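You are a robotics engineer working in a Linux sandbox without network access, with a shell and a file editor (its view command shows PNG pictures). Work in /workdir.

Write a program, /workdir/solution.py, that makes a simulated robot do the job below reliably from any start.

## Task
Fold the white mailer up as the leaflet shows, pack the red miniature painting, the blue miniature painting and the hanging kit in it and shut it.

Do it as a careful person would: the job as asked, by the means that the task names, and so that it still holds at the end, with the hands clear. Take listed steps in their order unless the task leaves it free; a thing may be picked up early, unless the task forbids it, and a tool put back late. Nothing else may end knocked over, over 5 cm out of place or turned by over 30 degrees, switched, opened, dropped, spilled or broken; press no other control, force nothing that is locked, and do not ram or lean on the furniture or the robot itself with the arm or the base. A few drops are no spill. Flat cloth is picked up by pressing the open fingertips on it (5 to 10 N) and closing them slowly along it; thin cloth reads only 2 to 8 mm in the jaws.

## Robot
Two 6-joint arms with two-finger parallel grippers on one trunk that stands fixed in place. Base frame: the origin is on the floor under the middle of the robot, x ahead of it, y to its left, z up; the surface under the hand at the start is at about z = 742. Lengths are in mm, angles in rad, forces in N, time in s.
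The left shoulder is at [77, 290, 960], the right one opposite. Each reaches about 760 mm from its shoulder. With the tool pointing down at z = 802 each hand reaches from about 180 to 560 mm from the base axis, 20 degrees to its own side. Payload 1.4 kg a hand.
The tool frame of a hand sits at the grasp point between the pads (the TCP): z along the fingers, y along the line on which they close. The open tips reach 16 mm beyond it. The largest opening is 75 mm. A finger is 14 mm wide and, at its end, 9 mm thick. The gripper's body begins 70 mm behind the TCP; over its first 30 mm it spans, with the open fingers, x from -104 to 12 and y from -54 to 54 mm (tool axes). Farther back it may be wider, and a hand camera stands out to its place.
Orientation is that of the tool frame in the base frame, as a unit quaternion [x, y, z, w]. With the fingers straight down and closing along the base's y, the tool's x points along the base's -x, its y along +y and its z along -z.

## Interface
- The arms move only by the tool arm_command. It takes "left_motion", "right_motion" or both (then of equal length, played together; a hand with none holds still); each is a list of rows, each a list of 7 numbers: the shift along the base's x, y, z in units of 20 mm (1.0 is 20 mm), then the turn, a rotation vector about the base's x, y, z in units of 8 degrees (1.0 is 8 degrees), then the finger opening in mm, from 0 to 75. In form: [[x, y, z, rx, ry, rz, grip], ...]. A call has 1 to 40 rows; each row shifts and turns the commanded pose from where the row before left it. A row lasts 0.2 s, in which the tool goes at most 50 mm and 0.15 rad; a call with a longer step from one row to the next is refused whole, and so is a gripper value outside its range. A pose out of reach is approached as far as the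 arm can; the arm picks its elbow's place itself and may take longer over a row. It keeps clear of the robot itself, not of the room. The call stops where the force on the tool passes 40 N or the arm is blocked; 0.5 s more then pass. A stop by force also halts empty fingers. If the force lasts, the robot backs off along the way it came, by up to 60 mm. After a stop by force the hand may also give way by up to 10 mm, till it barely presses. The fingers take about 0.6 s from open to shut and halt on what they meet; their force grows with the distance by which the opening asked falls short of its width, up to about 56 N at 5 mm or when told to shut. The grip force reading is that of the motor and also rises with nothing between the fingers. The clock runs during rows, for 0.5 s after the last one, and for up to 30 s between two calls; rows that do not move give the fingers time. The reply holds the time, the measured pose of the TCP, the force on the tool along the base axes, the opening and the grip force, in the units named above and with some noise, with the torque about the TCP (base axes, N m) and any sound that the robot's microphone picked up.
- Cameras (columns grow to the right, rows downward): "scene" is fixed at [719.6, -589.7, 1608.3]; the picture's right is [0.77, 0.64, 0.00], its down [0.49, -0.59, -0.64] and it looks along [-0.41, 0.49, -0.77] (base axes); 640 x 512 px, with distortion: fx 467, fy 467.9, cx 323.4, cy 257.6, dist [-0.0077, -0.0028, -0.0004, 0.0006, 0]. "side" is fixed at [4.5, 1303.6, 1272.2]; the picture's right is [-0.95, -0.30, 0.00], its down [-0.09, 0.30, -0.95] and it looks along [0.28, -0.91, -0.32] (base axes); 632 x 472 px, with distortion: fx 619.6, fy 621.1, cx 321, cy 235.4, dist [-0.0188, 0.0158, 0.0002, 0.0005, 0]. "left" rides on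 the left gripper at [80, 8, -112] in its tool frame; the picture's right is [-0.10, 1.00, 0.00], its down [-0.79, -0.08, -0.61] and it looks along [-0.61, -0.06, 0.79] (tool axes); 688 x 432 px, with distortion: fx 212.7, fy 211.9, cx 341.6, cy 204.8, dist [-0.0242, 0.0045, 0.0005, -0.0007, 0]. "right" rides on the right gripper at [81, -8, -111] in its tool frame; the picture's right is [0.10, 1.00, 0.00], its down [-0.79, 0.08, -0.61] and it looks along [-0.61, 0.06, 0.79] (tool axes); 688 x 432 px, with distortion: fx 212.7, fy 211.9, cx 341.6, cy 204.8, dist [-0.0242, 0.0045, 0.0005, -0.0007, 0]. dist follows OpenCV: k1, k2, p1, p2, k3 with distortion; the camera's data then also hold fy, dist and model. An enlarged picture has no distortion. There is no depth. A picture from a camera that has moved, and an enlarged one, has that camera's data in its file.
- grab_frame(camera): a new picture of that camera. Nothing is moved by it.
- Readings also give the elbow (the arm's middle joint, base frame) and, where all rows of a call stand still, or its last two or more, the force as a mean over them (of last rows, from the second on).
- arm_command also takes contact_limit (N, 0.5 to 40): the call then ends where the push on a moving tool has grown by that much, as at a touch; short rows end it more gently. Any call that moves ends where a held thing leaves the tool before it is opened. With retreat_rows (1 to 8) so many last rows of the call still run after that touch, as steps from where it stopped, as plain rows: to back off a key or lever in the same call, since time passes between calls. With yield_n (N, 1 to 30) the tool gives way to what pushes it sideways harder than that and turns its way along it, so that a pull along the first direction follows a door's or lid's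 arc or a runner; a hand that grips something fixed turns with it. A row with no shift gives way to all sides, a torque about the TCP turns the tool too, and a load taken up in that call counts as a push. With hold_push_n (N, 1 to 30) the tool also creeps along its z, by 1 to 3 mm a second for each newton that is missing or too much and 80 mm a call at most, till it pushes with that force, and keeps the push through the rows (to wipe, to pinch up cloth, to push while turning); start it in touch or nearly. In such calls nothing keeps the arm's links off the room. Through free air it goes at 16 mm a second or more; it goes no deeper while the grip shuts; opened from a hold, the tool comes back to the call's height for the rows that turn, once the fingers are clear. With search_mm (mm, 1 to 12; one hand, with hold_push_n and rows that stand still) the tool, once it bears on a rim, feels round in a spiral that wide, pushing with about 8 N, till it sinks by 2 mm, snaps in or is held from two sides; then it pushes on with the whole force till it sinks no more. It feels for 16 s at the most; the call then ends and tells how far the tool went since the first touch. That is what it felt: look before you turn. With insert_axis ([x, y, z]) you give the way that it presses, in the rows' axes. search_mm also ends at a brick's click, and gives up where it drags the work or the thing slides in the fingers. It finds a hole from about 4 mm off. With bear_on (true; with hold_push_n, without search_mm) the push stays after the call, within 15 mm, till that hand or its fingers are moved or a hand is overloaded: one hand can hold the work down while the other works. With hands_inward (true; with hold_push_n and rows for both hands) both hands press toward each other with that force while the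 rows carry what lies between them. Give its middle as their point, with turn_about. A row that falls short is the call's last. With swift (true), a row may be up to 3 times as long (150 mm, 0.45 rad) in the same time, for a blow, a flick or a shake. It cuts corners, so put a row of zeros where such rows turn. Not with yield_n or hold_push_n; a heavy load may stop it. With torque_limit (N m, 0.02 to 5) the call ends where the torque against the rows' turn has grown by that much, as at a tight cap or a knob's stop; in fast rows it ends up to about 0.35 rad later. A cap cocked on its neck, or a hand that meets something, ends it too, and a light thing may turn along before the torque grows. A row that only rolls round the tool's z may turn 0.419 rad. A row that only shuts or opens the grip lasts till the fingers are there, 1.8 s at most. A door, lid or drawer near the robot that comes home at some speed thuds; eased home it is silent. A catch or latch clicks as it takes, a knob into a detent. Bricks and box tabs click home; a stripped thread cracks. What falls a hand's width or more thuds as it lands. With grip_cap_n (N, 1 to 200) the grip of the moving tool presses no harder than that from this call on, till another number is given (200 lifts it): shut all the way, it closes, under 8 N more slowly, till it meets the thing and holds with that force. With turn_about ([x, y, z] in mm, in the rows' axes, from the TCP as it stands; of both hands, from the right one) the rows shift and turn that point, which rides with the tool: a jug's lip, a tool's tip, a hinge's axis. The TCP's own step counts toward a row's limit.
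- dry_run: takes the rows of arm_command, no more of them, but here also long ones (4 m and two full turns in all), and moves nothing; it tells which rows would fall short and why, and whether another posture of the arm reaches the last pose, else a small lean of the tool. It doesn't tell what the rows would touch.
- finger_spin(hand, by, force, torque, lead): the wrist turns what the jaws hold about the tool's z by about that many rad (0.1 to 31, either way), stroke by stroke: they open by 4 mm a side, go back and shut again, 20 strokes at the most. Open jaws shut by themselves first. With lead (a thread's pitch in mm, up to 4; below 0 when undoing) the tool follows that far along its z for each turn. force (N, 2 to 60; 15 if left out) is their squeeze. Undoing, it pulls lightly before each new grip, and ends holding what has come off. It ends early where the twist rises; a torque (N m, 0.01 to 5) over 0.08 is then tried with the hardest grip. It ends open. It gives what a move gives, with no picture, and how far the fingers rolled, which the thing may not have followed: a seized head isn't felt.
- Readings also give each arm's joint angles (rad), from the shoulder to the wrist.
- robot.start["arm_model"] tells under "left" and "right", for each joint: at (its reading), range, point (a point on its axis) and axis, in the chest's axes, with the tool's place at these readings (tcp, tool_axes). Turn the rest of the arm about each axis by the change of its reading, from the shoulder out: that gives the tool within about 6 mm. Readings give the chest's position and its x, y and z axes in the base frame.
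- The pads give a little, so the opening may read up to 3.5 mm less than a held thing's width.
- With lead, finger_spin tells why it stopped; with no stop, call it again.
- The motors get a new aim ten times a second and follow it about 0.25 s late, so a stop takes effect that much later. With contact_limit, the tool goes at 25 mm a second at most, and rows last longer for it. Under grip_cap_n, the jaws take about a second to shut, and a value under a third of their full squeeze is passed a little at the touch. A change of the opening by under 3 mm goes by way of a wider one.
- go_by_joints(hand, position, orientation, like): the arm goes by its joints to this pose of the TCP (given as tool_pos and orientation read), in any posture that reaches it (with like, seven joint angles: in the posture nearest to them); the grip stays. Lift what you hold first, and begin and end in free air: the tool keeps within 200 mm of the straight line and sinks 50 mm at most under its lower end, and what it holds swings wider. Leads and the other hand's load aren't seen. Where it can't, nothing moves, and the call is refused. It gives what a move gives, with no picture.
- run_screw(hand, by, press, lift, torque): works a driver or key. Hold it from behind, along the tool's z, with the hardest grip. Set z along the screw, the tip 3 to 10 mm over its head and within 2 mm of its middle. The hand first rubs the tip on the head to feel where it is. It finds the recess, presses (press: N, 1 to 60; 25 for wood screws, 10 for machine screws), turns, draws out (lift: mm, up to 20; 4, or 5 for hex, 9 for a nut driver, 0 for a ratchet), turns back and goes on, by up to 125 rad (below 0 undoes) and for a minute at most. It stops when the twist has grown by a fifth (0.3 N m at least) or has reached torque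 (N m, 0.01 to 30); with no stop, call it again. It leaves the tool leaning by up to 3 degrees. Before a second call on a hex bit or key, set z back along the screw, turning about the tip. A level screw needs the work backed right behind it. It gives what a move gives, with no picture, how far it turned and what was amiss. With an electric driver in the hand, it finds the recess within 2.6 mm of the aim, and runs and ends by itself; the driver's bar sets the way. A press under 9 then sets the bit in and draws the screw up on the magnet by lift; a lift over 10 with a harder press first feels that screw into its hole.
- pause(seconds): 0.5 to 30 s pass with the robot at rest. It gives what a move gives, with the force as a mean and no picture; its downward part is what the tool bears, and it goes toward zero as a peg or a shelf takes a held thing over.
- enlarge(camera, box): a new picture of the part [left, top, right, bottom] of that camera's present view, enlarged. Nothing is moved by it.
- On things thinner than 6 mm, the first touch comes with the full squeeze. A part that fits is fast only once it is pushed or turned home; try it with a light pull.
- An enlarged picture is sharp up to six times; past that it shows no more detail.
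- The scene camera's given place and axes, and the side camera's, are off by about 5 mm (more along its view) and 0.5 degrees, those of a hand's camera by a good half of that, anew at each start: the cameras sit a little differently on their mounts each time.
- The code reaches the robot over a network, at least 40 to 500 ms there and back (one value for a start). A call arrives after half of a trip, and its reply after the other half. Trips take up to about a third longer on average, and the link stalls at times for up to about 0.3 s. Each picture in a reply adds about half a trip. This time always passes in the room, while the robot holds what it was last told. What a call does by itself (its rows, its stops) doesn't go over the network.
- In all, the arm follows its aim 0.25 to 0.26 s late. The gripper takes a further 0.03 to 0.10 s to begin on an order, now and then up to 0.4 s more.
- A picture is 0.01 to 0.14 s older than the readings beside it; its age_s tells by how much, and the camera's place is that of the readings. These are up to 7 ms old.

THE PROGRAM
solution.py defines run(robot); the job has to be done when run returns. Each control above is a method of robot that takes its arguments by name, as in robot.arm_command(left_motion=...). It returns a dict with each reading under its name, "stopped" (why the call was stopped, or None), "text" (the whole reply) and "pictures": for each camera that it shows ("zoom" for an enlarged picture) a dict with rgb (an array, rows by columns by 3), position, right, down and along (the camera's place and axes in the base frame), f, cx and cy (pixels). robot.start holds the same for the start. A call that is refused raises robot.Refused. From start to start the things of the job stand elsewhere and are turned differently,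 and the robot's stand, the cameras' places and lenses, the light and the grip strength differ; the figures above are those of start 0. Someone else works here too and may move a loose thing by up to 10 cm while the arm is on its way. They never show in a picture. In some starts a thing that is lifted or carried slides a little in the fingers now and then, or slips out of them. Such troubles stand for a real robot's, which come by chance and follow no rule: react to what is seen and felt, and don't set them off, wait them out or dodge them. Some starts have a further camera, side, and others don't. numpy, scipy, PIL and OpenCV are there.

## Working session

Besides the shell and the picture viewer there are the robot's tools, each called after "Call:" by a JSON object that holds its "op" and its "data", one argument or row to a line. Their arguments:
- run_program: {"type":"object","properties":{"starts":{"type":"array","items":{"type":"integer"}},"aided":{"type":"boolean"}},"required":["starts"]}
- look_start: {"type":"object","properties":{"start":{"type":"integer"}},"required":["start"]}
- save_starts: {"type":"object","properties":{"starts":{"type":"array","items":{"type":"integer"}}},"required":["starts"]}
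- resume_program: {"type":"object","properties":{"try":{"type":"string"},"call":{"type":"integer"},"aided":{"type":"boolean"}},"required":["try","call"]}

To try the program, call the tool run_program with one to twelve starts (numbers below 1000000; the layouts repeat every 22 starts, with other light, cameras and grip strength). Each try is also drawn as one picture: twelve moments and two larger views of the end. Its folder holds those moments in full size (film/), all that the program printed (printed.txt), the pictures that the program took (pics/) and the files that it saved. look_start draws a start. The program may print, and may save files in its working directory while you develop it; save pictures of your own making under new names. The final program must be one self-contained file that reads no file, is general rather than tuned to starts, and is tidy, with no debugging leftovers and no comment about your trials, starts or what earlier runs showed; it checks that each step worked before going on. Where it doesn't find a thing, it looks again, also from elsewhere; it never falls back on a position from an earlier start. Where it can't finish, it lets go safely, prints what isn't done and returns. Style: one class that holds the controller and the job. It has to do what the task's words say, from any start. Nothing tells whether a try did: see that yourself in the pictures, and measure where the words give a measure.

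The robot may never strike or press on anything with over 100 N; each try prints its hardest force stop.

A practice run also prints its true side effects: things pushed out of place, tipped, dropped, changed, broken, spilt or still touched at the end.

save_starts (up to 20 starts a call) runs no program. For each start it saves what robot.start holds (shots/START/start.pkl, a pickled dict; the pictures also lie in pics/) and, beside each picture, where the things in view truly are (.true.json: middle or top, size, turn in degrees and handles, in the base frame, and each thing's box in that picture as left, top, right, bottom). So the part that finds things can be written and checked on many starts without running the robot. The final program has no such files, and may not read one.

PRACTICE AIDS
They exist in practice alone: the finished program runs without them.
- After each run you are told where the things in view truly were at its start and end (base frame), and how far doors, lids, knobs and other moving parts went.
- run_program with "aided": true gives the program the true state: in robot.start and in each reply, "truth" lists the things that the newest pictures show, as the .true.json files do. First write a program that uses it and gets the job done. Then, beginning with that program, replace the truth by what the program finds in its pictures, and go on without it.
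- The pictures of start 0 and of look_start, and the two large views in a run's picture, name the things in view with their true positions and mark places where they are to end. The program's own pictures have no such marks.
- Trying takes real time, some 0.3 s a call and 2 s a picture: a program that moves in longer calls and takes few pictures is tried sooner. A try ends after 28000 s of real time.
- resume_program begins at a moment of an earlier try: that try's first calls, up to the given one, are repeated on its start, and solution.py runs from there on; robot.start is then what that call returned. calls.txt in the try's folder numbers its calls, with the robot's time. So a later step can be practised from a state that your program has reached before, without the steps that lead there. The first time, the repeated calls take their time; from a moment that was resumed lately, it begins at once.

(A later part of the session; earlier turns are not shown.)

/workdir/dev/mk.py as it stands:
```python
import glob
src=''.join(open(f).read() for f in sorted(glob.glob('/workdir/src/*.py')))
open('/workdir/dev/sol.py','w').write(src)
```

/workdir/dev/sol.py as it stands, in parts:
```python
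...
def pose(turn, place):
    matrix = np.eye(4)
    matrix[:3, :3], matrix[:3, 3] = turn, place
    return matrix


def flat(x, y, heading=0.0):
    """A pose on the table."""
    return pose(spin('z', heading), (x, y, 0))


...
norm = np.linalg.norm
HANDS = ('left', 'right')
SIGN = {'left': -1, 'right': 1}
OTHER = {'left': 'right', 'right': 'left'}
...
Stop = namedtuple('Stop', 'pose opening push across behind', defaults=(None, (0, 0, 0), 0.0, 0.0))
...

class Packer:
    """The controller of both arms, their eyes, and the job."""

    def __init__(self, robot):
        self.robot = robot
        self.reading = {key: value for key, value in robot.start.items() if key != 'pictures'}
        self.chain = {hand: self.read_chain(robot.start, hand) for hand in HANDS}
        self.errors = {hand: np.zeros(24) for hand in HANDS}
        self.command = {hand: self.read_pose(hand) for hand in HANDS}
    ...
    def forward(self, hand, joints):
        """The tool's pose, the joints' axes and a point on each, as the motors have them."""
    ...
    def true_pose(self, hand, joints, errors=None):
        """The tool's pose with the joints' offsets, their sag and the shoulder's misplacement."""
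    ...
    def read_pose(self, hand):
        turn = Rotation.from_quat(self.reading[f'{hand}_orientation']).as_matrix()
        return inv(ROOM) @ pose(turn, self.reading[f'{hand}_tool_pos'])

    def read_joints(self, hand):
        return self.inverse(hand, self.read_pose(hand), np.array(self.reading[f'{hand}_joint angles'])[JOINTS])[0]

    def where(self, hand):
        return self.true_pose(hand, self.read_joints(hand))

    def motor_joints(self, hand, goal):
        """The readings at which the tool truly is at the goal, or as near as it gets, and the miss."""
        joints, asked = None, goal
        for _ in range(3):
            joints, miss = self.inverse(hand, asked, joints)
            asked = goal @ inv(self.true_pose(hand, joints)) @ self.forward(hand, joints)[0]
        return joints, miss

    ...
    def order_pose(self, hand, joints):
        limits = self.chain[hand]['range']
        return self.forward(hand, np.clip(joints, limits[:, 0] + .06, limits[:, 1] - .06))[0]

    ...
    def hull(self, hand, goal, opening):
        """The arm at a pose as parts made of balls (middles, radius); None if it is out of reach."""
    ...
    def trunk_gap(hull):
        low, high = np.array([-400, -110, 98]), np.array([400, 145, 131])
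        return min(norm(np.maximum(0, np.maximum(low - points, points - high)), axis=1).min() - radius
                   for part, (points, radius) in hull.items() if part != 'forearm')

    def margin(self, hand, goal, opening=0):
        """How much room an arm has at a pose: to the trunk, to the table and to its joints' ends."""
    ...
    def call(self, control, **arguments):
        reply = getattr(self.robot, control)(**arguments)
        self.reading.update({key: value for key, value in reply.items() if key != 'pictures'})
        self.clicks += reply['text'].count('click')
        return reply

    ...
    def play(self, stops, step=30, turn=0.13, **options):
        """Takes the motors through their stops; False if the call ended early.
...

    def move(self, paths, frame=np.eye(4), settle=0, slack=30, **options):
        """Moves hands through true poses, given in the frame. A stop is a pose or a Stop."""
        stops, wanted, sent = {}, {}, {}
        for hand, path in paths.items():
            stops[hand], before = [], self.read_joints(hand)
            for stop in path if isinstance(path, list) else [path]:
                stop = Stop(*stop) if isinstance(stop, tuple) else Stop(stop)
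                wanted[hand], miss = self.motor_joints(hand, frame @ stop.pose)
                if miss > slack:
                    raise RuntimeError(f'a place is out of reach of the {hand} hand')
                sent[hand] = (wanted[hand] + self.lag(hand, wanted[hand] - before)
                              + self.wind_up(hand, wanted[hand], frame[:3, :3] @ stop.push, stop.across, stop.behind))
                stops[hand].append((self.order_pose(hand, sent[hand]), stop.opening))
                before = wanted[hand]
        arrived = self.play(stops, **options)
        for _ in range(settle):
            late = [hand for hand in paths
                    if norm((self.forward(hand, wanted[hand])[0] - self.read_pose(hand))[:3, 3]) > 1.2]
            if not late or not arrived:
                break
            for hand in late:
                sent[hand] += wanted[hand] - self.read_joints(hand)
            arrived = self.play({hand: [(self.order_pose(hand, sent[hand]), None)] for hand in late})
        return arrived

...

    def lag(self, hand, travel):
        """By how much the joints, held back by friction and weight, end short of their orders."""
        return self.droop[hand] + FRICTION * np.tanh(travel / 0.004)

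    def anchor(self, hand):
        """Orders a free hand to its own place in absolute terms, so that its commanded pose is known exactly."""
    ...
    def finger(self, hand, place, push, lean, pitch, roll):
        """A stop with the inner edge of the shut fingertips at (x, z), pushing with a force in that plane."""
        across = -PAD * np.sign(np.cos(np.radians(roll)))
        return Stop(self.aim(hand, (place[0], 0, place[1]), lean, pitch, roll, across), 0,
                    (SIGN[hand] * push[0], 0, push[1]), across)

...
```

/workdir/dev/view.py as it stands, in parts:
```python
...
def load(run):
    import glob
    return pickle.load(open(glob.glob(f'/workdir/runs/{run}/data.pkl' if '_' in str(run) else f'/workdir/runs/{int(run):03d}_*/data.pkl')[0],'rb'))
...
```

```bash
cd /workdir; cat runs/083*/log.txt; python3 dev/lg.py 081_start0 ready front b | head -30;  python3 dev/lg.py 081_start6 ready front b | head -30; python3 dev/lg.py 081_start10 ready front b | head -30
```

```text
{'stopped': None, 'text': 'every row is in reach', 'every row is in reach': '', 'truth': [{'name': 'white mailer', 'centre': [410.0, -20.0, 743.0], 'size': [186.0, 113.0, 3.0], 'yaw': -155.0, 'tilt': 0, 'foot_top_z': [742.0, 745.0]}, {'name': 'red miniature painting', 'centre': [297.0, 303.0, 750.0], 'size': [75.0, 52.0, 16.0], 'yaw': -125.0, 'tilt': 0, 'foot_top_z': [742.0, 758.0]}, {'name': 'white mailer inside', 'top': [412.0, -24.0, 745.0], 'size': [142.0, 86.0], 'yaw': -155.0}, {'name': 'blue miniature painting', 'centre': [364.0, 187.0, 750.0], 'size': [75.0, 52.0, 16.0], 'yaw': -174.0, 'tilt': 0, 'foot_top_z': [742.0, 758.0]}, {'name': 'hanging kit', 'centre': [272.0, -393.0, 750.0], 'size': [70.0, 44.0, 16.0], 'yaw': -174.0, 'tilt': 0, 'foot_top_z': [742.0, 758.0]}, {'name':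 'white mailer right back ear', 'centre': [344.0, -152.0, 743.0], 'handles': [[325.0, -156.0, 743.0]], 'moves': 'turns', 'axis': [-0.42, 0.91, 0.0], 'pivot': [368.0, -143.0, 743.0], 'now': 0.0, 'shut_open': [90.0, 0.0]}, {'name': 'white mailer right outer wall', 'centre': [292.0, -75.0, 743.0], 'moves': 'turns', 'axis': [-0.42, 0.91, 0.0], 'pivot': [325.0, -59.0, 743.0], 'now': -0.0, 'shut_open': [90.0, 0.0]}, {'name': 'white mailer right wall top', 'centre': [256.0, -91.0, 743.0], 'moves': 'turns', 'axis': [-0.42, 0.91, 0.0], 'pivot': [259.0, -90.0, 743.0], 'now': 0.0, 'shut_open': [90.0, 0.0]}, {'name': 'white mailer front wall', 'centre': [371.0, 64.0, 743.0], 'moves': 'turns', 'axis': [0.91, 0.42, 0.0], 'pivot': [387.0, 31.0, 743.0], 'now': 0.0, 'shut_open': [90.0, 0.0]}, {'name': 'white mailer right inner wall', 'centre': [220.0, -108.0, 743.0], 'handles': [[195.0, -120.0, 743.0]], 'moves': 'turns', 'axis': [-0.42, 0.91, 0.0], 'pivot': [253.0, -93.0, 743.0], 'now': 0.0, 'shut_open': [90.0, 0.0]}, {'name': 'white mailer right front ear', 'centre': [267.0, 15.0, 743.0], 'handles': [[251.0, 3.0, 743.0]], 'moves': 'turns', 'axis': [-0.42, 0.91, 0.0], 'pivot': [289.0, 27.0, 743.0], 'now': -0.0, 'shut_open': [90.0, 0.0]}, {'name': 'white mailer right lid wing', 'centre': [388.0, -233.0, 743.0], 'handles': [[366.0, -255.0, 743.0]], 'moves': 'turns', 'axis': [-0.42, 0.91, 0.0], 'pivot': [412.0, -221.0, 743.0], 'now': 0.0, 'shut_open': [90.0, 0.0]}, {'name': 'white mailer back wall', 'centre': [449.0, -105.0, 743.0], 'moves': 'turns', 'axis': [-0.91, -0.42, 0.0], 'pivot': [434.0, -72.0, 743.0], 'now': -0.0, 'shut_open': [90.0, 0.0]}, {'name': 'white mailer left front ear', 'centre': [477.0, 111.0, 743.0], 'handles': [[496.0, 116.0, 743.0]], 'moves': 'turns', 'axis': [0.42, -0.91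, 0.0], 'pivot': [453.0, 102.0, 743.0], 'now': -0.0, 'shut_open': [90.0, 0.0]}, {'name': 'white mailer lid', 'centre': [487.0, -188.0, 743.0], 'moves': 'turns', 'axis': [-0.91, -0.42, 0.0], 'pivot': [464.0, -138.0, 743.0], 'now': -0.0, 'shut_open': [90.0, 0.0]}, {'name': 'white mailer left outer wall', 'centre': [528.0, 34.0, 743.0], 'moves': 'turns', 'axis': [0.42, -0.91, 0.0], 'pivot': [495.0, 19.0, 743.0], 'now': -0.0, 'shut_open': [90.0, 0.0]}]}
{'stopped': None, 'text': 'every row is in reach', 'every row is in reach': '', 'truth': [{'name': 'white mailer', 'centre': [410.0, -20.0, 743.0], 'size': [186.0, 113.0, 3.0], 'yaw': -155.0, 'tilt': 0, 'foot_top_z': [742.0, 745.0]}, {'name': 'red miniature painting', 'centre': [297.0, 303.0, 750.0], 'size': [75.0, 52.0, 16.0], 'yaw': -125.0, 'tilt': 0, 'foot_top_z': [742.0, 758.0]}, {'name': 'white mailer inside', 'top': [412.0, -24.0, 745.0], 'size': [142.0, 86.0], 'yaw': -155.0}, {'name': 'blue miniature painting', 'centre': [364.0, 187.0, 750.0], 'size': [75.0, 52.0, 16.0], 'yaw': -174.0, 'tilt': 0, 'foot_top_z': [742.0, 758.0]}, {'name': 'hanging kit', 'centre': [272.0, -393.0, 750.0], 'size': [70.0, 44.0, 16.0], 'yaw': -174.0, 'tilt': 0, 'foot_top_z': [742.0, 758.0]}, {'name': 'white mailer right back ear', 'centre': [344.0, -152.0, 743.0], 'handles': [[325.0, -156.0, 743.0]], 'moves': 'turns', 'axis': [-0.42, 0.91, 0.0], 'pivot': [368.0, -143.0, 743.0], 'now': 0.0, 'shut_open': [90.0, 0.0]}, {'name': 'white mailer right outer wall', 'centre': [292.0, -75.0, 743.0], 'moves': 'turns', 'axis': [-0.42, 0.91, 0.0], 'pivot': [325.0, -59.0, 743.0], 'now': -0.0, 'shut_open': [90.0, 0.0]}, {'name': 'white mailer right wall top', 'centre': [256.0, -91.0, 743.0], 'moves': 'turns', 'axis': [-0.42, 0.91, 0.0], 'pivot': [259.0, -90.0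, 743.0], 'now': 0.0, 'shut_open': [90.0, 0.0]}, {'name': 'white mailer front wall', 'centre': [371.0, 64.0, 743.0], 'moves': 'turns', 'axis': [0.91, 0.42, 0.0], 'pivot': [387.0, 31.0, 743.0], 'now': 0.0, 'shut_open': [90.0, 0.0]}, {'name': 'white mailer right inner wall', 'centre': [220.0, -108.0, 743.0], 'handles': [[195.0, -120.0, 743.0]], 'moves': 'turns', 'axis': [-0.42, 0.91, 0.0], 'pivot': [253.0, -93.0, 743.0], 'now': 0.0, 'shut_open': [90.0, 0.0]}, {'name': 'white mailer right front ear', 'centre': [267.0, 15.0, 743.0], 'handles': [[251.0, 3.0, 743.0]], 'moves': 'turns', 'axis': [-0.42, 0.91, 0.0], 'pivot': [289.0, 27.0, 743.0], 'now': -0.0, 'shut_open': [90.0, 0.0]}, {'name': 'white mailer right lid wing', 'centre': [388.0, -233.0, 743.0], 'handles': [[366.0, -255.0, 743.0]], 'moves': 'turns', 'axis': [-0.42, 0.91, 0.0], 'pivot': [412.0, -221.0, 743.0], 'now': 0.0, 'shut_open': [90.0, 0.0]}, {'name': 'white mailer back wall', 'centre': [449.0, -105.0, 743.0], 'moves': 'turns', 'axis': [-0.91, -0.42, 0.0], 'pivot': [434.0, -72.0, 743.0], 'now': -0.0, 'shut_open': [90.0, 0.0]}, {'name': 'white mailer left front ear', 'centre': [477.0, 111.0, 743.0], 'handles': [[496.0, 116.0, 743.0]], 'moves': 'turns', 'axis': [0.42, -0.91, 0.0], 'pivot': [453.0, 102.0, 743.0], 'now': -0.0, 'shut_open': [90.0, 0.0]}, {'name': 'white mailer lid', 'centre': [487.0, -188.0, 743.0], 'moves': 'turns', 'axis': [-0.91, -0.42, 0.0], 'pivot': [464.0, -138.0, 743.0], 'now': -0.0, 'shut_open': [90.0, 0.0]}, {'name': 'white mailer left outer wall', 'centre': [528.0, 34.0, 743.0], 'moves': 'turns', 'axis': [0.42, -0.91, 0.0], 'pivot': [495.0, 19.0, 743.0], 'now': -0.0, 'shut_open': [90.0, 0.0]}]}
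{'stopped': None, 'text': 'right hand would fall short: row 2 (row 2: joint 4 at its end (1 is at the shoulder); short by 396.0 mm and 0.0 rad; no clear posture reaches the last pose from here)', 'right hand would fall short': 'row 2 (row 2: joint 4 at its end (1 is at the shoulder); short by 396.0 mm and 0.0 rad; no clear posture reaches the last pose from here)', 'truth': [{'name': 'white mailer', 'centre': [410.0, -20.0, 743.0], 'size': [186.0, 113.0, 3.0], 'yaw': -155.0, 'tilt': 0, 'foot_top_z': [742.0, 745.0]}, {'name': 'red miniature painting', 'centre': [297.0, 303.0, 750.0], 'size': [75.0, 52.0, 16.0], 'yaw': -125.0, 'tilt': 0, 'foot_top_z': [742.0, 758.0]}, {'name': 'white mailer inside', 'top': [412.0, -24.0, 745.0], 'size': [142.0, 86.0], 'yaw': -155.0}, {'name': 'blue miniature painting', 'centre': [364.0, 187.0, 750.0], 'size': [75.0, 52.0, 16.0], 'yaw': -174.0, 'tilt': 0, 'foot_top_z': [742.0, 758.0]}, {'name': 'hanging kit', 'centre': [272.0, -393.0, 750.0], 'size': [70.0, 44.0, 16.0], 'yaw': -174.0, 'tilt': 0, 'foot_top_z': [742.0, 758.0]}, {'name': 'white mailer right back ear', 'centre': [344.0, -152.0, 743.0], 'handles': [[325.0, -156.0, 743.0]], 'moves': 'turns', 'axis': [-0.42, 0.91, 0.0], 'pivot': [368.0, -143.0, 743.0], 'now': 0.0, 'shut_open': [90.0, 0.0]}, {'name': 'white mailer right outer wall', 'centre': [292.0, -75.0, 743.0], 'moves': 'turns', 'axis': [-0.42, 0.91, 0.0], 'pivot': [325.0, -59.0, 743.0], 'now': -0.0, 'shut_open': [90.0, 0.0]}, {'name': 'white mailer right wall top', 'centre': [256.0, -91.0, 743.0], 'moves': 'turns', 'axis': [-0.42, 0.91, 0.0], 'pivot': [259.0, -90.0, 743.0], 'now': 0.0, 'shut_open': [90.0, 0.0]}, {'name': 'white mailer front wall', 'centre': [371.0, 64.0, 743.0], 'moves': 'turns', 'axis': [0.91, 0.42, 0.0], 'pivot':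 [387.0, 31.0, 743.0], 'now': 0.0, 'shut_open': [90.0, 0.0]}, {'name': 'white mailer right inner wall', 'centre': [220.0, -108.0, 743.0], 'handles': [[195.0, -120.0, 743.0]], 'moves': 'turns', 'axis': [-0.42, 0.91, 0.0], 'pivot': [253.0, -93.0, 743.0], 'now': 0.0, 'shut_open': [90.0, 0.0]}, {'name': 'white mailer right front ear', 'centre': [267.0, 15.0, 743.0], 'handles': [[251.0, 3.0, 743.0]], 'moves': 'turns', 'axis': [-0.42, 0.91, 0.0], 'pivot': [289.0, 27.0, 743.0], 'now': -0.0, 'shut_open': [90.0, 0.0]}, {'name': 'white mailer right lid wing', 'centre': [388.0, -233.0, 743.0], 'handles': [[366.0, -255.0, 743.0]], 'moves': 'turns', 'axis': [-0.42, 0.91, 0.0], 'pivot': [412.0, -221.0, 743.0], 'now': 0.0, 'shut_open': [90.0, 0.0]}, {'name': 'white mailer back wall', 'centre': [449.0, -105.0, 743.0], 'moves': 'turns', 'axis': [-0.91, -0.42, 0.0], 'pivot': [434.0, -72.0, 743.0], 'now': -0.0, 'shut_open': [90.0, 0.0]}, {'name': 'white mailer left front ear', 'centre': [477.0, 111.0, 743.0], 'handles': [[496.0, 116.0, 743.0]], 'moves': 'turns', 'axis': [0.42, -0.91, 0.0], 'pivot': [453.0, 102.0, 743.0], 'now': -0.0, 'shut_open': [90.0, 0.0]}, {'name': 'white mailer lid', 'centre': [487.0, -188.0, 743.0], 'moves': 'turns', 'axis': [-0.91, -0.42, 0.0], 'pivot': [464.0, -138.0, 743.0], 'now': -0.0, 'shut_open': [90.0, 0.0]}, {'name': 'white mailer left outer wall', 'centre': [528.0, 34.0, 743.0], 'moves': 'turns', 'axis': [0.42, -0.91, 0.0], 'pivot': [495.0, 19.0, 743.0], 'now': -0.0, 'shut_open': [90.0, 0.0]}]}
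{'stopped': None, 'text': 'left hand would fall short: row 1 (row 1: the arm would meet the other arm; short by 107.0 mm and 0.0 rad; another posture of the arm reaches the last pose)\nright hand would fall short: row 1 (row 1: the arm would meet the other arm; short by 109.0 mm and 0.0 rad; another posture of the arm reaches the last pose)', 'left hand would fall short': 'row 1 (row 1: the arm would meet the other arm; short by 107.0 mm and 0.0 rad; another posture of the arm reaches the last pose)', 'right hand would fall short': 'row 1 (row 1: the arm would meet the other arm; short by 109.0 mm and 0.0 rad; another posture of the arm reaches the last pose)', 'truth': [{'name': 'white mailer', 'centre': [410.0, -20.0, 743.0], 'size': [186.0, 113.0, 3.0], 'yaw': -155.0, 'tilt': 0, 'foot_top_z': [742.0, 745.0]}, {'name': 'red miniature painting', 'centre': [297.0, 303.0, 750.0], 'size': [75.0, 52.0, 16.0], 'yaw': -125.0, 'tilt': 0, 'foot_top_z': [742.0, 758.0]}, {'name': 'white mailer inside', 'top': [412.0, -24.0, 745.0], 'size': [142.0, 86.0], 'yaw': -155.0}, {'name': 'blue miniature painting', 'centre': [364.0, 187.0, 750.0], 'size': [75.0, 52.0, 16.0], 'yaw': -174.0, 'tilt': 0, 'foot_top_z': [742.0, 758.0]}, {'name': 'hanging kit', 'centre': [272.0, -393.0, 750.0], 'size': [70.0, 44.0, 16.0], 'yaw': -174.0, 'tilt': 0, 'foot_top_z': [742.0, 758.0]}, {'name': 'white mailer right back ear', 'centre': [344.0, -152.0, 743.0], 'handles': [[325.0, -156.0, 743.0]], 'moves': 'turns', 'axis': [-0.42, 0.91, 0.0], 'pivot': [368.0, -143.0, 743.0], 'now': 0.0, 'shut_open': [90.0, 0.0]}, {'name': 'white mailer right outer wall', 'centre': [292.0, -75.0, 743.0], 'moves': 'turns', 'axis': [-0.42, 0.91, 0.0], 'pivot': [325.0, -59.0, 743.0], 'now': -0.0, 'shut_open': [90.0, 0.0]}, {'name':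 'white mailer right wall top', 'centre': [256.0, -91.0, 743.0], 'moves': 'turns', 'axis': [-0.42, 0.91, 0.0], 'pivot': [259.0, -90.0, 743.0], 'now': 0.0, 'shut_open': [90.0, 0.0]}, {'name': 'white mailer front wall', 'centre': [371.0, 64.0, 743.0], 'moves': 'turns', 'axis': [0.91, 0.42, 0.0], 'pivot': [387.0, 31.0, 743.0], 'now': 0.0, 'shut_open': [90.0, 0.0]}, {'name': 'white mailer right inner wall', 'centre': [220.0, -108.0, 743.0], 'handles': [[195.0, -120.0, 743.0]], 'moves': 'turns', 'axis': [-0.42, 0.91, 0.0], 'pivot': [253.0, -93.0, 743.0], 'now': 0.0, 'shut_open': [90.0, 0.0]}, {'name': 'white mailer right front ear', 'centre': [267.0, 15.0, 743.0], 'handles': [[251.0, 3.0, 743.0]], 'moves': 'turns', 'axis': [-0.42, 0.91, 0.0], 'pivot': [289.0, 27.0, 743.0], 'now': -0.0, 'shut_open': [90.0, 0.0]}, {'name': 'white mailer right lid wing', 'centre': [388.0, -233.0, 743.0], 'handles': [[366.0, -255.0, 743.0]], 'moves': 'turns', 'axis': [-0.42, 0.91, 0.0], 'pivot': [412.0, -221.0, 743.0], 'now': 0.0, 'shut_open': [90.0, 0.0]}, {'name': 'white mailer back wall', 'centre': [449.0, -105.0, 743.0], 'moves': 'turns', 'axis': [-0.91, -0.42, 0.0], 'pivot': [434.0, -72.0, 743.0], 'now': -0.0, 'shut_open': [90.0, 0.0]}, {'name': 'white mailer left front ear', 'centre': [477.0, 111.0, 743.0], 'handles': [[496.0, 116.0, 743.0]], 'moves': 'turns', 'axis': [0.42, -0.91, 0.0], 'pivot': [453.0, 102.0, 743.0], 'now': -0.0, 'shut_open': [90.0, 0.0]}, {'name': 'white mailer lid', 'centre': [487.0, -188.0, 743.0], 'moves': 'turns', 'axis': [-0.91, -0.42, 0.0], 'pivot': [464.0, -138.0, 743.0], 'now': -0.0, 'shut_open': [90.0, 0.0]}, {'name': 'white mailer left outer wall', 'centre': [528.0, 34.0, 743.0], 'moves': 'turns', 'axis': [0.42, -0.91, 0.0], 'pivot': [495.0, 19.0, 743.0], 'now':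 -0.0, 'shut_open': [90.0, 0.0]}]}
{'stopped': None, 'text': 'every row is in reach', 'every row is in reach': '', 'truth': [{'name': 'white mailer', 'centre': [410.0, -20.0, 743.0], 'size': [186.0, 113.0, 3.0], 'yaw': -155.0, 'tilt': 0, 'foot_top_z': [742.0, 745.0]}, {'name': 'red miniature painting', 'centre': [297.0, 303.0, 750.0], 'size': [75.0, 52.0, 16.0], 'yaw': -125.0, 'tilt': 0, 'foot_top_z': [742.0, 758.0]}, {'name': 'white mailer inside', 'top': [412.0, -24.0, 745.0], 'size': [142.0, 86.0], 'yaw': -155.0}, {'name': 'blue miniature painting', 'centre': [364.0, 187.0, 750.0], 'size': [75.0, 52.0, 16.0], 'yaw': -174.0, 'tilt': 0, 'foot_top_z': [742.0, 758.0]}, {'name': 'hanging kit', 'centre': [272.0, -393.0, 750.0], 'size': [70.0, 44.0, 16.0], 'yaw': -174.0, 'tilt': 0, 'foot_top_z': [742.0, 758.0]}, {'name': 'white mailer right back ear', 'centre': [344.0, -152.0, 743.0], 'handles': [[325.0, -156.0, 743.0]], 'moves': 'turns', 'axis': [-0.42, 0.91, 0.0], 'pivot': [368.0, -143.0, 743.0], 'now': 0.0, 'shut_open': [90.0, 0.0]}, {'name': 'white mailer right outer wall', 'centre': [292.0, -75.0, 743.0], 'moves': 'turns', 'axis': [-0.42, 0.91, 0.0], 'pivot': [325.0, -59.0, 743.0], 'now': -0.0, 'shut_open': [90.0, 0.0]}, {'name': 'white mailer right wall top', 'centre': [256.0, -91.0, 743.0], 'moves': 'turns', 'axis': [-0.42, 0.91, 0.0], 'pivot': [259.0, -90.0, 743.0], 'now': 0.0, 'shut_open': [90.0, 0.0]}, {'name': 'white mailer front wall', 'centre': [371.0, 64.0, 743.0], 'moves': 'turns', 'axis': [0.91, 0.42, 0.0], 'pivot': [387.0, 31.0, 743.0], 'now': 0.0, 'shut_open': [90.0, 0.0]}, {'name': 'white mailer right inner wall', 'centre': [220.0, -108.0, 743.0], 'handles': [[195.0, -120.0, 743.0]], 'moves': 'turns', 'axis': [-0.42, 0.91, 0.0], 'pivot': [253.0, -93.0, 743.0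], 'now': 0.0, 'shut_open': [90.0, 0.0]}, {'name': 'white mailer right front ear', 'centre': [267.0, 15.0, 743.0], 'handles': [[251.0, 3.0, 743.0]], 'moves': 'turns', 'axis': [-0.42, 0.91, 0.0], 'pivot': [289.0, 27.0, 743.0], 'now': -0.0, 'shut_open': [90.0, 0.0]}, {'name': 'white mailer right lid wing', 'centre': [388.0, -233.0, 743.0], 'handles': [[366.0, -255.0, 743.0]], 'moves': 'turns', 'axis': [-0.42, 0.91, 0.0], 'pivot': [412.0, -221.0, 743.0], 'now': 0.0, 'shut_open': [90.0, 0.0]}, {'name': 'white mailer back wall', 'centre': [449.0, -105.0, 743.0], 'moves': 'turns', 'axis': [-0.91, -0.42, 0.0], 'pivot': [434.0, -72.0, 743.0], 'now': -0.0, 'shut_open': [90.0, 0.0]}, {'name': 'white mailer left front ear', 'centre': [477.0, 111.0, 743.0], 'handles': [[496.0, 116.0, 743.0]], 'moves': 'turns', 'axis': [0.42, -0.91, 0.0], 'pivot': [453.0, 102.0, 743.0], 'now': -0.0, 'shut_open': [90.0, 0.0]}, {'name': 'white mailer lid', 'centre': [487.0, -188.0, 743.0], 'moves': 'turns', 'axis': [-0.91, -0.42, 0.0], 'pivot': [464.0, -138.0, 743.0], 'now': -0.0, 'shut_open': [90.0, 0.0]}, {'name': 'white mailer left outer wall', 'centre': [528.0, 34.0, 743.0], 'moves': 'turns', 'axis': [0.42, -0.91, 0.0], 'pivot': [495.0, 19.0, 743.0], 'now': -0.0, 'shut_open': [90.0, 0.0]}]}
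{'stopped': None, 'text': "right hand would fall short: row 2, 3 (row 2: the arm would meet the robot's body; short by 81.0 mm and 0.314 rad; another posture of the arm reaches the last pose)", 'right hand would fall short': "row 2, 3 (row 2: the arm would meet the robot's body; short by 81.0 mm and 0.314 rad; another posture of the arm reaches the last pose)", 'truth': [{'name': 'white mailer', 'centre': [410.0, -20.0, 743.0], 'size': [186.0, 113.0, 3.0], 'yaw': -155.0, 'tilt': 0, 'foot_top_z': [742.0, 745.0]}, {'name': 'red miniature painting', 'centre': [297.0, 303.0, 750.0], 'size': [75.0, 52.0, 16.0], 'yaw': -125.0, 'tilt': 0, 'foot_top_z': [742.0, 758.0]}, {'name': 'white mailer inside', 'top': [412.0, -24.0, 745.0], 'size': [142.0, 86.0], 'yaw': -155.0}, {'name': 'blue miniature painting', 'centre': [364.0, 187.0, 750.0], 'size': [75.0, 52.0, 16.0], 'yaw': -174.0, 'tilt': 0, 'foot_top_z': [742.0, 758.0]}, {'name': 'hanging kit', 'centre': [272.0, -393.0, 750.0], 'size': [70.0, 44.0, 16.0], 'yaw': -174.0, 'tilt': 0, 'foot_top_z': [742.0, 758.0]}, {'name': 'white mailer right back ear', 'centre': [344.0, -152.0, 743.0], 'handles': [[325.0, -156.0, 743.0]], 'moves': 'turns', 'axis': [-0.42, 0.91, 0.0], 'pivot': [368.0, -143.0, 743.0], 'now': 0.0, 'shut_open': [90.0, 0.0]}, {'name': 'white mailer right outer wall', 'centre': [292.0, -75.0, 743.0], 'moves': 'turns', 'axis': [-0.42, 0.91, 0.0], 'pivot': [325.0, -59.0, 743.0], 'now': -0.0, 'shut_open': [90.0, 0.0]}, {'name': 'white mailer right wall top', 'centre': [256.0, -91.0, 743.0], 'moves': 'turns', 'axis': [-0.42, 0.91, 0.0], 'pivot': [259.0, -90.0, 743.0], 'now': 0.0, 'shut_open': [90.0, 0.0]}, {'name': 'white mailer front wall', 'centre': [371.0, 64.0, 743.0], 'moves': 'turns', 'axis': [0.91, 0.42, 0.0], 'pivot':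 [387.0, 31.0, 743.0], 'now': 0.0, 'shut_open': [90.0, 0.0]}, {'name': 'white mailer right inner wall', 'centre': [220.0, -108.0, 743.0], 'handles': [[195.0, -120.0, 743.0]], 'moves': 'turns', 'axis': [-0.42, 0.91, 0.0], 'pivot': [253.0, -93.0, 743.0], 'now': 0.0, 'shut_open': [90.0, 0.0]}, {'name': 'white mailer right front ear', 'centre': [267.0, 15.0, 743.0], 'handles': [[251.0, 3.0, 743.0]], 'moves': 'turns', 'axis': [-0.42, 0.91, 0.0], 'pivot': [289.0, 27.0, 743.0], 'now': -0.0, 'shut_open': [90.0, 0.0]}, {'name': 'white mailer right lid wing', 'centre': [388.0, -233.0, 743.0], 'handles': [[366.0, -255.0, 743.0]], 'moves': 'turns', 'axis': [-0.42, 0.91, 0.0], 'pivot': [412.0, -221.0, 743.0], 'now': 0.0, 'shut_open': [90.0, 0.0]}, {'name': 'white mailer back wall', 'centre': [449.0, -105.0, 743.0], 'moves': 'turns', 'axis': [-0.91, -0.42, 0.0], 'pivot': [434.0, -72.0, 743.0], 'now': -0.0, 'shut_open': [90.0, 0.0]}, {'name': 'white mailer left front ear', 'centre': [477.0, 111.0, 743.0], 'handles': [[496.0, 116.0, 743.0]], 'moves': 'turns', 'axis': [0.42, -0.91, 0.0], 'pivot': [453.0, 102.0, 743.0], 'now': -0.0, 'shut_open': [90.0, 0.0]}, {'name': 'white mailer lid', 'centre': [487.0, -188.0, 743.0], 'moves': 'turns', 'axis': [-0.91, -0.42, 0.0], 'pivot': [464.0, -138.0, 743.0], 'now': -0.0, 'shut_open': [90.0, 0.0]}, {'name': 'white mailer left outer wall', 'centre': [528.0, 34.0, 743.0], 'moves': 'turns', 'axis': [0.42, -0.91, 0.0], 'pivot': [495.0, 19.0, 743.0], 'now': -0.0, 'shut_open': [90.0, 0.0]}]}
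##### 081_start0
 plan 26.12 left (-20, 0)
 !! 96 None ["right hand out of reach, approached as far as the arm can: row 16 (row 16: the arm would meet the robot's body; short by 7.0 mm and 0.035 rad)"]
#41 flicked F=39 d[5,6,-2]   l:[19.9 -112.2 48.1] l18 p4 F[-0.1 -7.7 0. ] w0.0 r:[57.8 28.3 0.6] l38 p-19 F[-2.1 0.1 13.7] w0.1
#42 stroked F=101 d[4,13,-5]   l:[-64. -35.6 54.2] l19 p16 F[-9.5 4.4 1.6] w0.0 r:[56.9 30.7 0.6] l38 p-19 F[-2.3 1.1 13.7] w0.1
#49 look F=49 d[2,11,-6]  
== front call 119 t=172.3
##### 081_start6
 plan 14.86 left (-20, 180)
 !! 113 None ['left hand out of reach, approached as far as the arm can: row 6 (row 6: the arm would meet the other arm; short by 4.0 mm and 0.0 rad)']
#43 flicked F=2   l:[25.6 -130.9 6.3] l20 p-1 F[0.5 -5.4 -3.6] w0.0 r:[46.3 23.7 1.1] l54 p-18 F[0.3 1.1 21. ] w0.1
#44 stroked F=0   l:[-67.6 -27.9 49.5] l19 p18 F[-2.4 -1.4 0.1] w0.0 r:[46.4 23.7 1.1] l54 p-18 F[-1.1 -0.1 19.9] w0.1
RuntimeError: a place is out of reach of the right hand
##### 081_start10
 plan 23.7 left (-20, 0)
 !! 83 stopped in row 19 (right hand): the arm was blocked (hand on something outside); the commanded pose is now the measured one []
#37 flicked F=19 B=8 d[-6,20,-4] tilt7  l:[14.8 -108.1 47.6] l17 p4 F[-2. -7.5 -2.7] w0.1 r:[34. 31.7 15. ] l34 p-24 F[1.2 3.3 4.6] w0.0
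#38 stroked F=3 B=0 d[-6,20,-4]   l:[-66.6 -24.6 50.5] l19 p18 F[2.5 -2.3 0.5] w0.1 r:[35.9 25.8 13. ] l33 p-24 F[0.5 -0.2 1.6] w0.0
#45 look d[-4,19,-4]  
== front call 107 t=173.0
```

```bash
cd /workdir; cp -r src /tmp/src_081; python3 - <<'EOF'
import re
p='src/b_ctl.py';s=open(p).read()
a=s.index('    def move(self');b=s.index('    def lag(self')
s=s[:a]+'''    def orders(self, hand, path, frame=np.eye(4)):
        """For each stop: the joint angles that are wanted, those to be sent to get them, and the opening."""
        orders, before = [], self.read_joints(hand)
        for stop in path if isinstance(path, list) else [path]:
            stop = Stop(*stop) if isinstance(stop, tuple) else Stop(stop)
            wanted, miss = self.motor_joints(hand, frame @ stop.pose)
            if miss > 30:
                raise Failure(f'a place is out of reach of the {hand} hand')
            wind_up = self.wind_up(hand, wanted, frame[:3, :3] @ stop.push, stop.across, stop.behind)
            orders.append((wanted, wanted + self.lag(hand, wanted - before) + wind_up, stop.opening))
            before = wanted
        return orders

    def move(self, paths, frame=np.eye(4), settle=0, **options):
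        """Moves hands through true poses, given in the frame. A stop is a pose or a Stop."""
        orders = {hand: self.orders(hand, path, frame) for hand, path in paths.items()}
        arrived = self.play({hand: [(self.order_pose(hand, sent), opening) for _, sent, opening in part]
                             for hand, part in orders.items()}, **options)
        for _ in range(settle):
            late = {}
            for hand, (*_, (wanted, sent, _)) in orders.items():
                if norm((self.forward(hand, wanted)[0] - self.read_pose(hand))[:3, 3]) > 1.2:
                    sent += wanted - self.read_joints(hand)
                    late[hand] = [(self.order_pose(hand, sent), None)]
            arrived = arrived and (not late or self.play(late))
        return arrived

    def way(self, hand, stop, frame=np.eye(4)):
        """Stops on the straight way to a goal, with the wrist turning as its joints allow."""
        stop = Stop(*stop) if isinstance(stop, tuple) else Stop(stop)
        here, goal = self.where(hand), frame @ stop.pose
        start, end = self.read_joints(hand), self.motor_joints(hand, goal)[0]
        return [Stop(pose(self.true_pose(hand, start + share * (end - start))[:3, :3],
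                          here[:3, 3] + share * (goal - here)[:3, 3]), stop.opening)
                for share in np.linspace(0, 1, int(np.abs(end - start).max() / 0.8) + 2)[1:]]

    def travel(self, goals, frame=np.eye(4), **options):
        """Takes free hands straight to their goals."""
        for hand in goals:
            expected = self.order_pose(hand, self.read_joints(hand) + self.droop[hand])
            if hand in self.adrift or norm((expected - self.command[hand])[:3, 3]) > 8:
                self.anchor(hand)
        return self.move({hand: self.way(hand, stop, frame) for hand, stop in goals.items()},
                         step=45, turn=0.14, **options)

    def can_do(self, *turns):
        """Asks the robot whether the hands could take these turns, each a hand and its stops, one after the other."""
        motions = {f'{hand}_motion': [] for hand in HANDS}
        for hand, path in turns:
            try:
                stops = [(self.order_pose(hand, sent), 0) for _, sent, _ in self.orders(hand, path)]
            except Failure:
                return False
            rows = [row for row, _ in self.rows(hand, stops, 1000, 3)]
            motions[f'{hand}_motion'] += rows
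            motions[f'{OTHER[hand]}_motion'] += [[0.0] * 7] * len(rows)
        return 'short' not in self.call('dry_run', **motions)['text']

'''+s[b:]
s=s.replace("self.clicks += reply['text'].count('click')","self.clicks += reply['text'].count('click')")
open(p,'w').write(s)
for f in 'd_cal e_fold e_goods'.split():
    p=f'src/{f}.py';s=open(p).read().replace('RuntimeError','Failure');open(p,'w').write(s)
p='src/a_head.py';s=open(p).read()
s=s.replace('class Packer:','''class Failure(Exception):
    """A step cannot be done."""


class Packer:''');open(p,'w').write(s)
EOF
cat > dev/off.py <<'EOF'
import sys; sys.path.insert(0,'/workdir/dev')
from sol import *
import pickle
np.set_printoptions(precision=1,suppress=True,linewidth=170)
LAY=dict(enumerate([(20,410,-65),(-16,373,-11),(37,421,39),(122,451,98),(7,469,1),(175,412,73),(86,425,3),(31,417,-56),(-11,463,-49),(39,394,-8),(-164,415,-41),(-12,418,-14),(36,367,144),(42,454,-50),(-118,402,82),(68,415,22),(49,402,-45),(-80,456,61),(-9,413,5),(56,489,-34),(53,463,-29),(56,391,14)]))
def offline(n):
    class R: start=pickle.load(open(f'/workdir/shots/{n}/start.pkl','rb'))
    p=Packer(R());p.box=flat(*LAY[n%22]);return p
EOF
cd dev; python3 mk.py; cat > t29.py <<'EOF'
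from off import *
for n in (1,9,21,18,11,6):
    p=offline(n)
    print(n,LAY[n])
    for hand,pitch,roll,side in itertools.product(HANDS,(-35,-20,-8,5,20),(0,180),(1,-1)):
        frames=[p.box@flat(side*x,-56.5,-90*SIGN[hand]) for x in(-26,60)]
        poses=[frames[st]@p.finger(hand,pl,(0,0),le,pitch,roll).pose for st,pl,le in((0,(81,5),-3),(0,(25,55),5),(1,(85,10),8),(1,(-38,48),15))]
        m=[p.margin(hand,g) for g in poses]
        if min(m)>-15 and n in(1,9): print('  ',hand,pitch,roll,side,np.array(m),[round(p.trunk_gap(p.hull(hand,g,0))-18) for g in poses])
EOF
python3 t29.py
```

```text
1 (-16, 373, -11)
   left -35 180 -1 [ 9.5 58.4 -3.1 81.7] [9, 58, -3, 107]
   left -20 180 -1 [  1.6  50.4  -8.4 101.5] [2, 50, -8, 101]
   left -8 180 -1 [ -3.6  41.  -12.5  97.2] [-4, 41, -12, 97]
   left 5 180 -1 [ -8.3  35.1 -14.4  95.5] [-8, 35, -14, 96]
   left 20 180 -1 [-5.8 31.3 -5.7 76. ] [-6, 31, -6, 99]
   right -35 180 -1 [-1.3 42.  -3.7 81.7] [-1, 42, -4, 107]
   right -20 180 -1 [  4.1  47.7  -2.3 106.4] [4, 48, -2, 108]
   right -8 180 -1 [  8.4  51.6   1.  110.4] [8, 52, 1, 110]
   right 5 180 -1 [12.2 55.5  5.5 37.5] [12, 55, 5, 115]
9 (39, 394, -8)
   left -35 180 1 [38.6 85.4 -2.2 81.7] [39, 85, -2, 109]
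   left -35 180 -1 [31.4 78.4 14.5 81.7] [31, 78, 15, 125]
   left -20 180 1 [ 32.9  79.   -6.  104.8] [33, 79, -6, 105]
   left -20 180 -1 [ 25.6  72.3  10.7 106.4] [26, 72, 11, 121]
   left -8 180 1 [ 28.8  72.6  -8.8 101.7] [29, 73, -9, 102]
   left -8 180 -1 [ 21.6  65.5   7.9 112.5] [22, 66, 8, 118]
   left 5 180 1 [25.2 68.7 -9.4 71.4] [25, 69, -9, 102]
   left 5 180 -1 [ 18.   61.6   7.3 105.8] [18, 62, 7, 118]
   left 20 180 -1 [18.   0.  13.7 76. ] [18, 59, 14, 123]
   right -35 180 1 [30.3 73.9 -1.2 81.7] [30, 74, -1, 110]
   right -35 180 -1 [23.  66.7 15.4 81.7] [23, 67, 15, 127]
   right -20 180 1 [ 34.5  77.9  -0.5 106.4] [34, 78, 0, 111]
   right -20 180 -1 [ 27.3  70.7  16.2 106.4] [27, 71, 16, 127]
   right -8 180 1 [ 37.3  81.    1.6 112. ] [37, 81, 2, 112]
   right -8 180 -1 [ 30.1  73.8  18.3 112.5] [30, 74, 18, 129]
   right 5 180 1 [ 40.2  83.7   4.8 105.8] [40, 84, 5, 115]
   right 5 180 -1 [32.9 76.5 21.5 86.6] [33, 77, 21, 132]
   right 20 180 1 [37.9 18.6  9.4 76. ] [43, 87, 9, 120]
21 (56, 391, 14)
18 (-9, 413, 5)
11 (-12, 418, -14)
6 (86, 425, 3)
```

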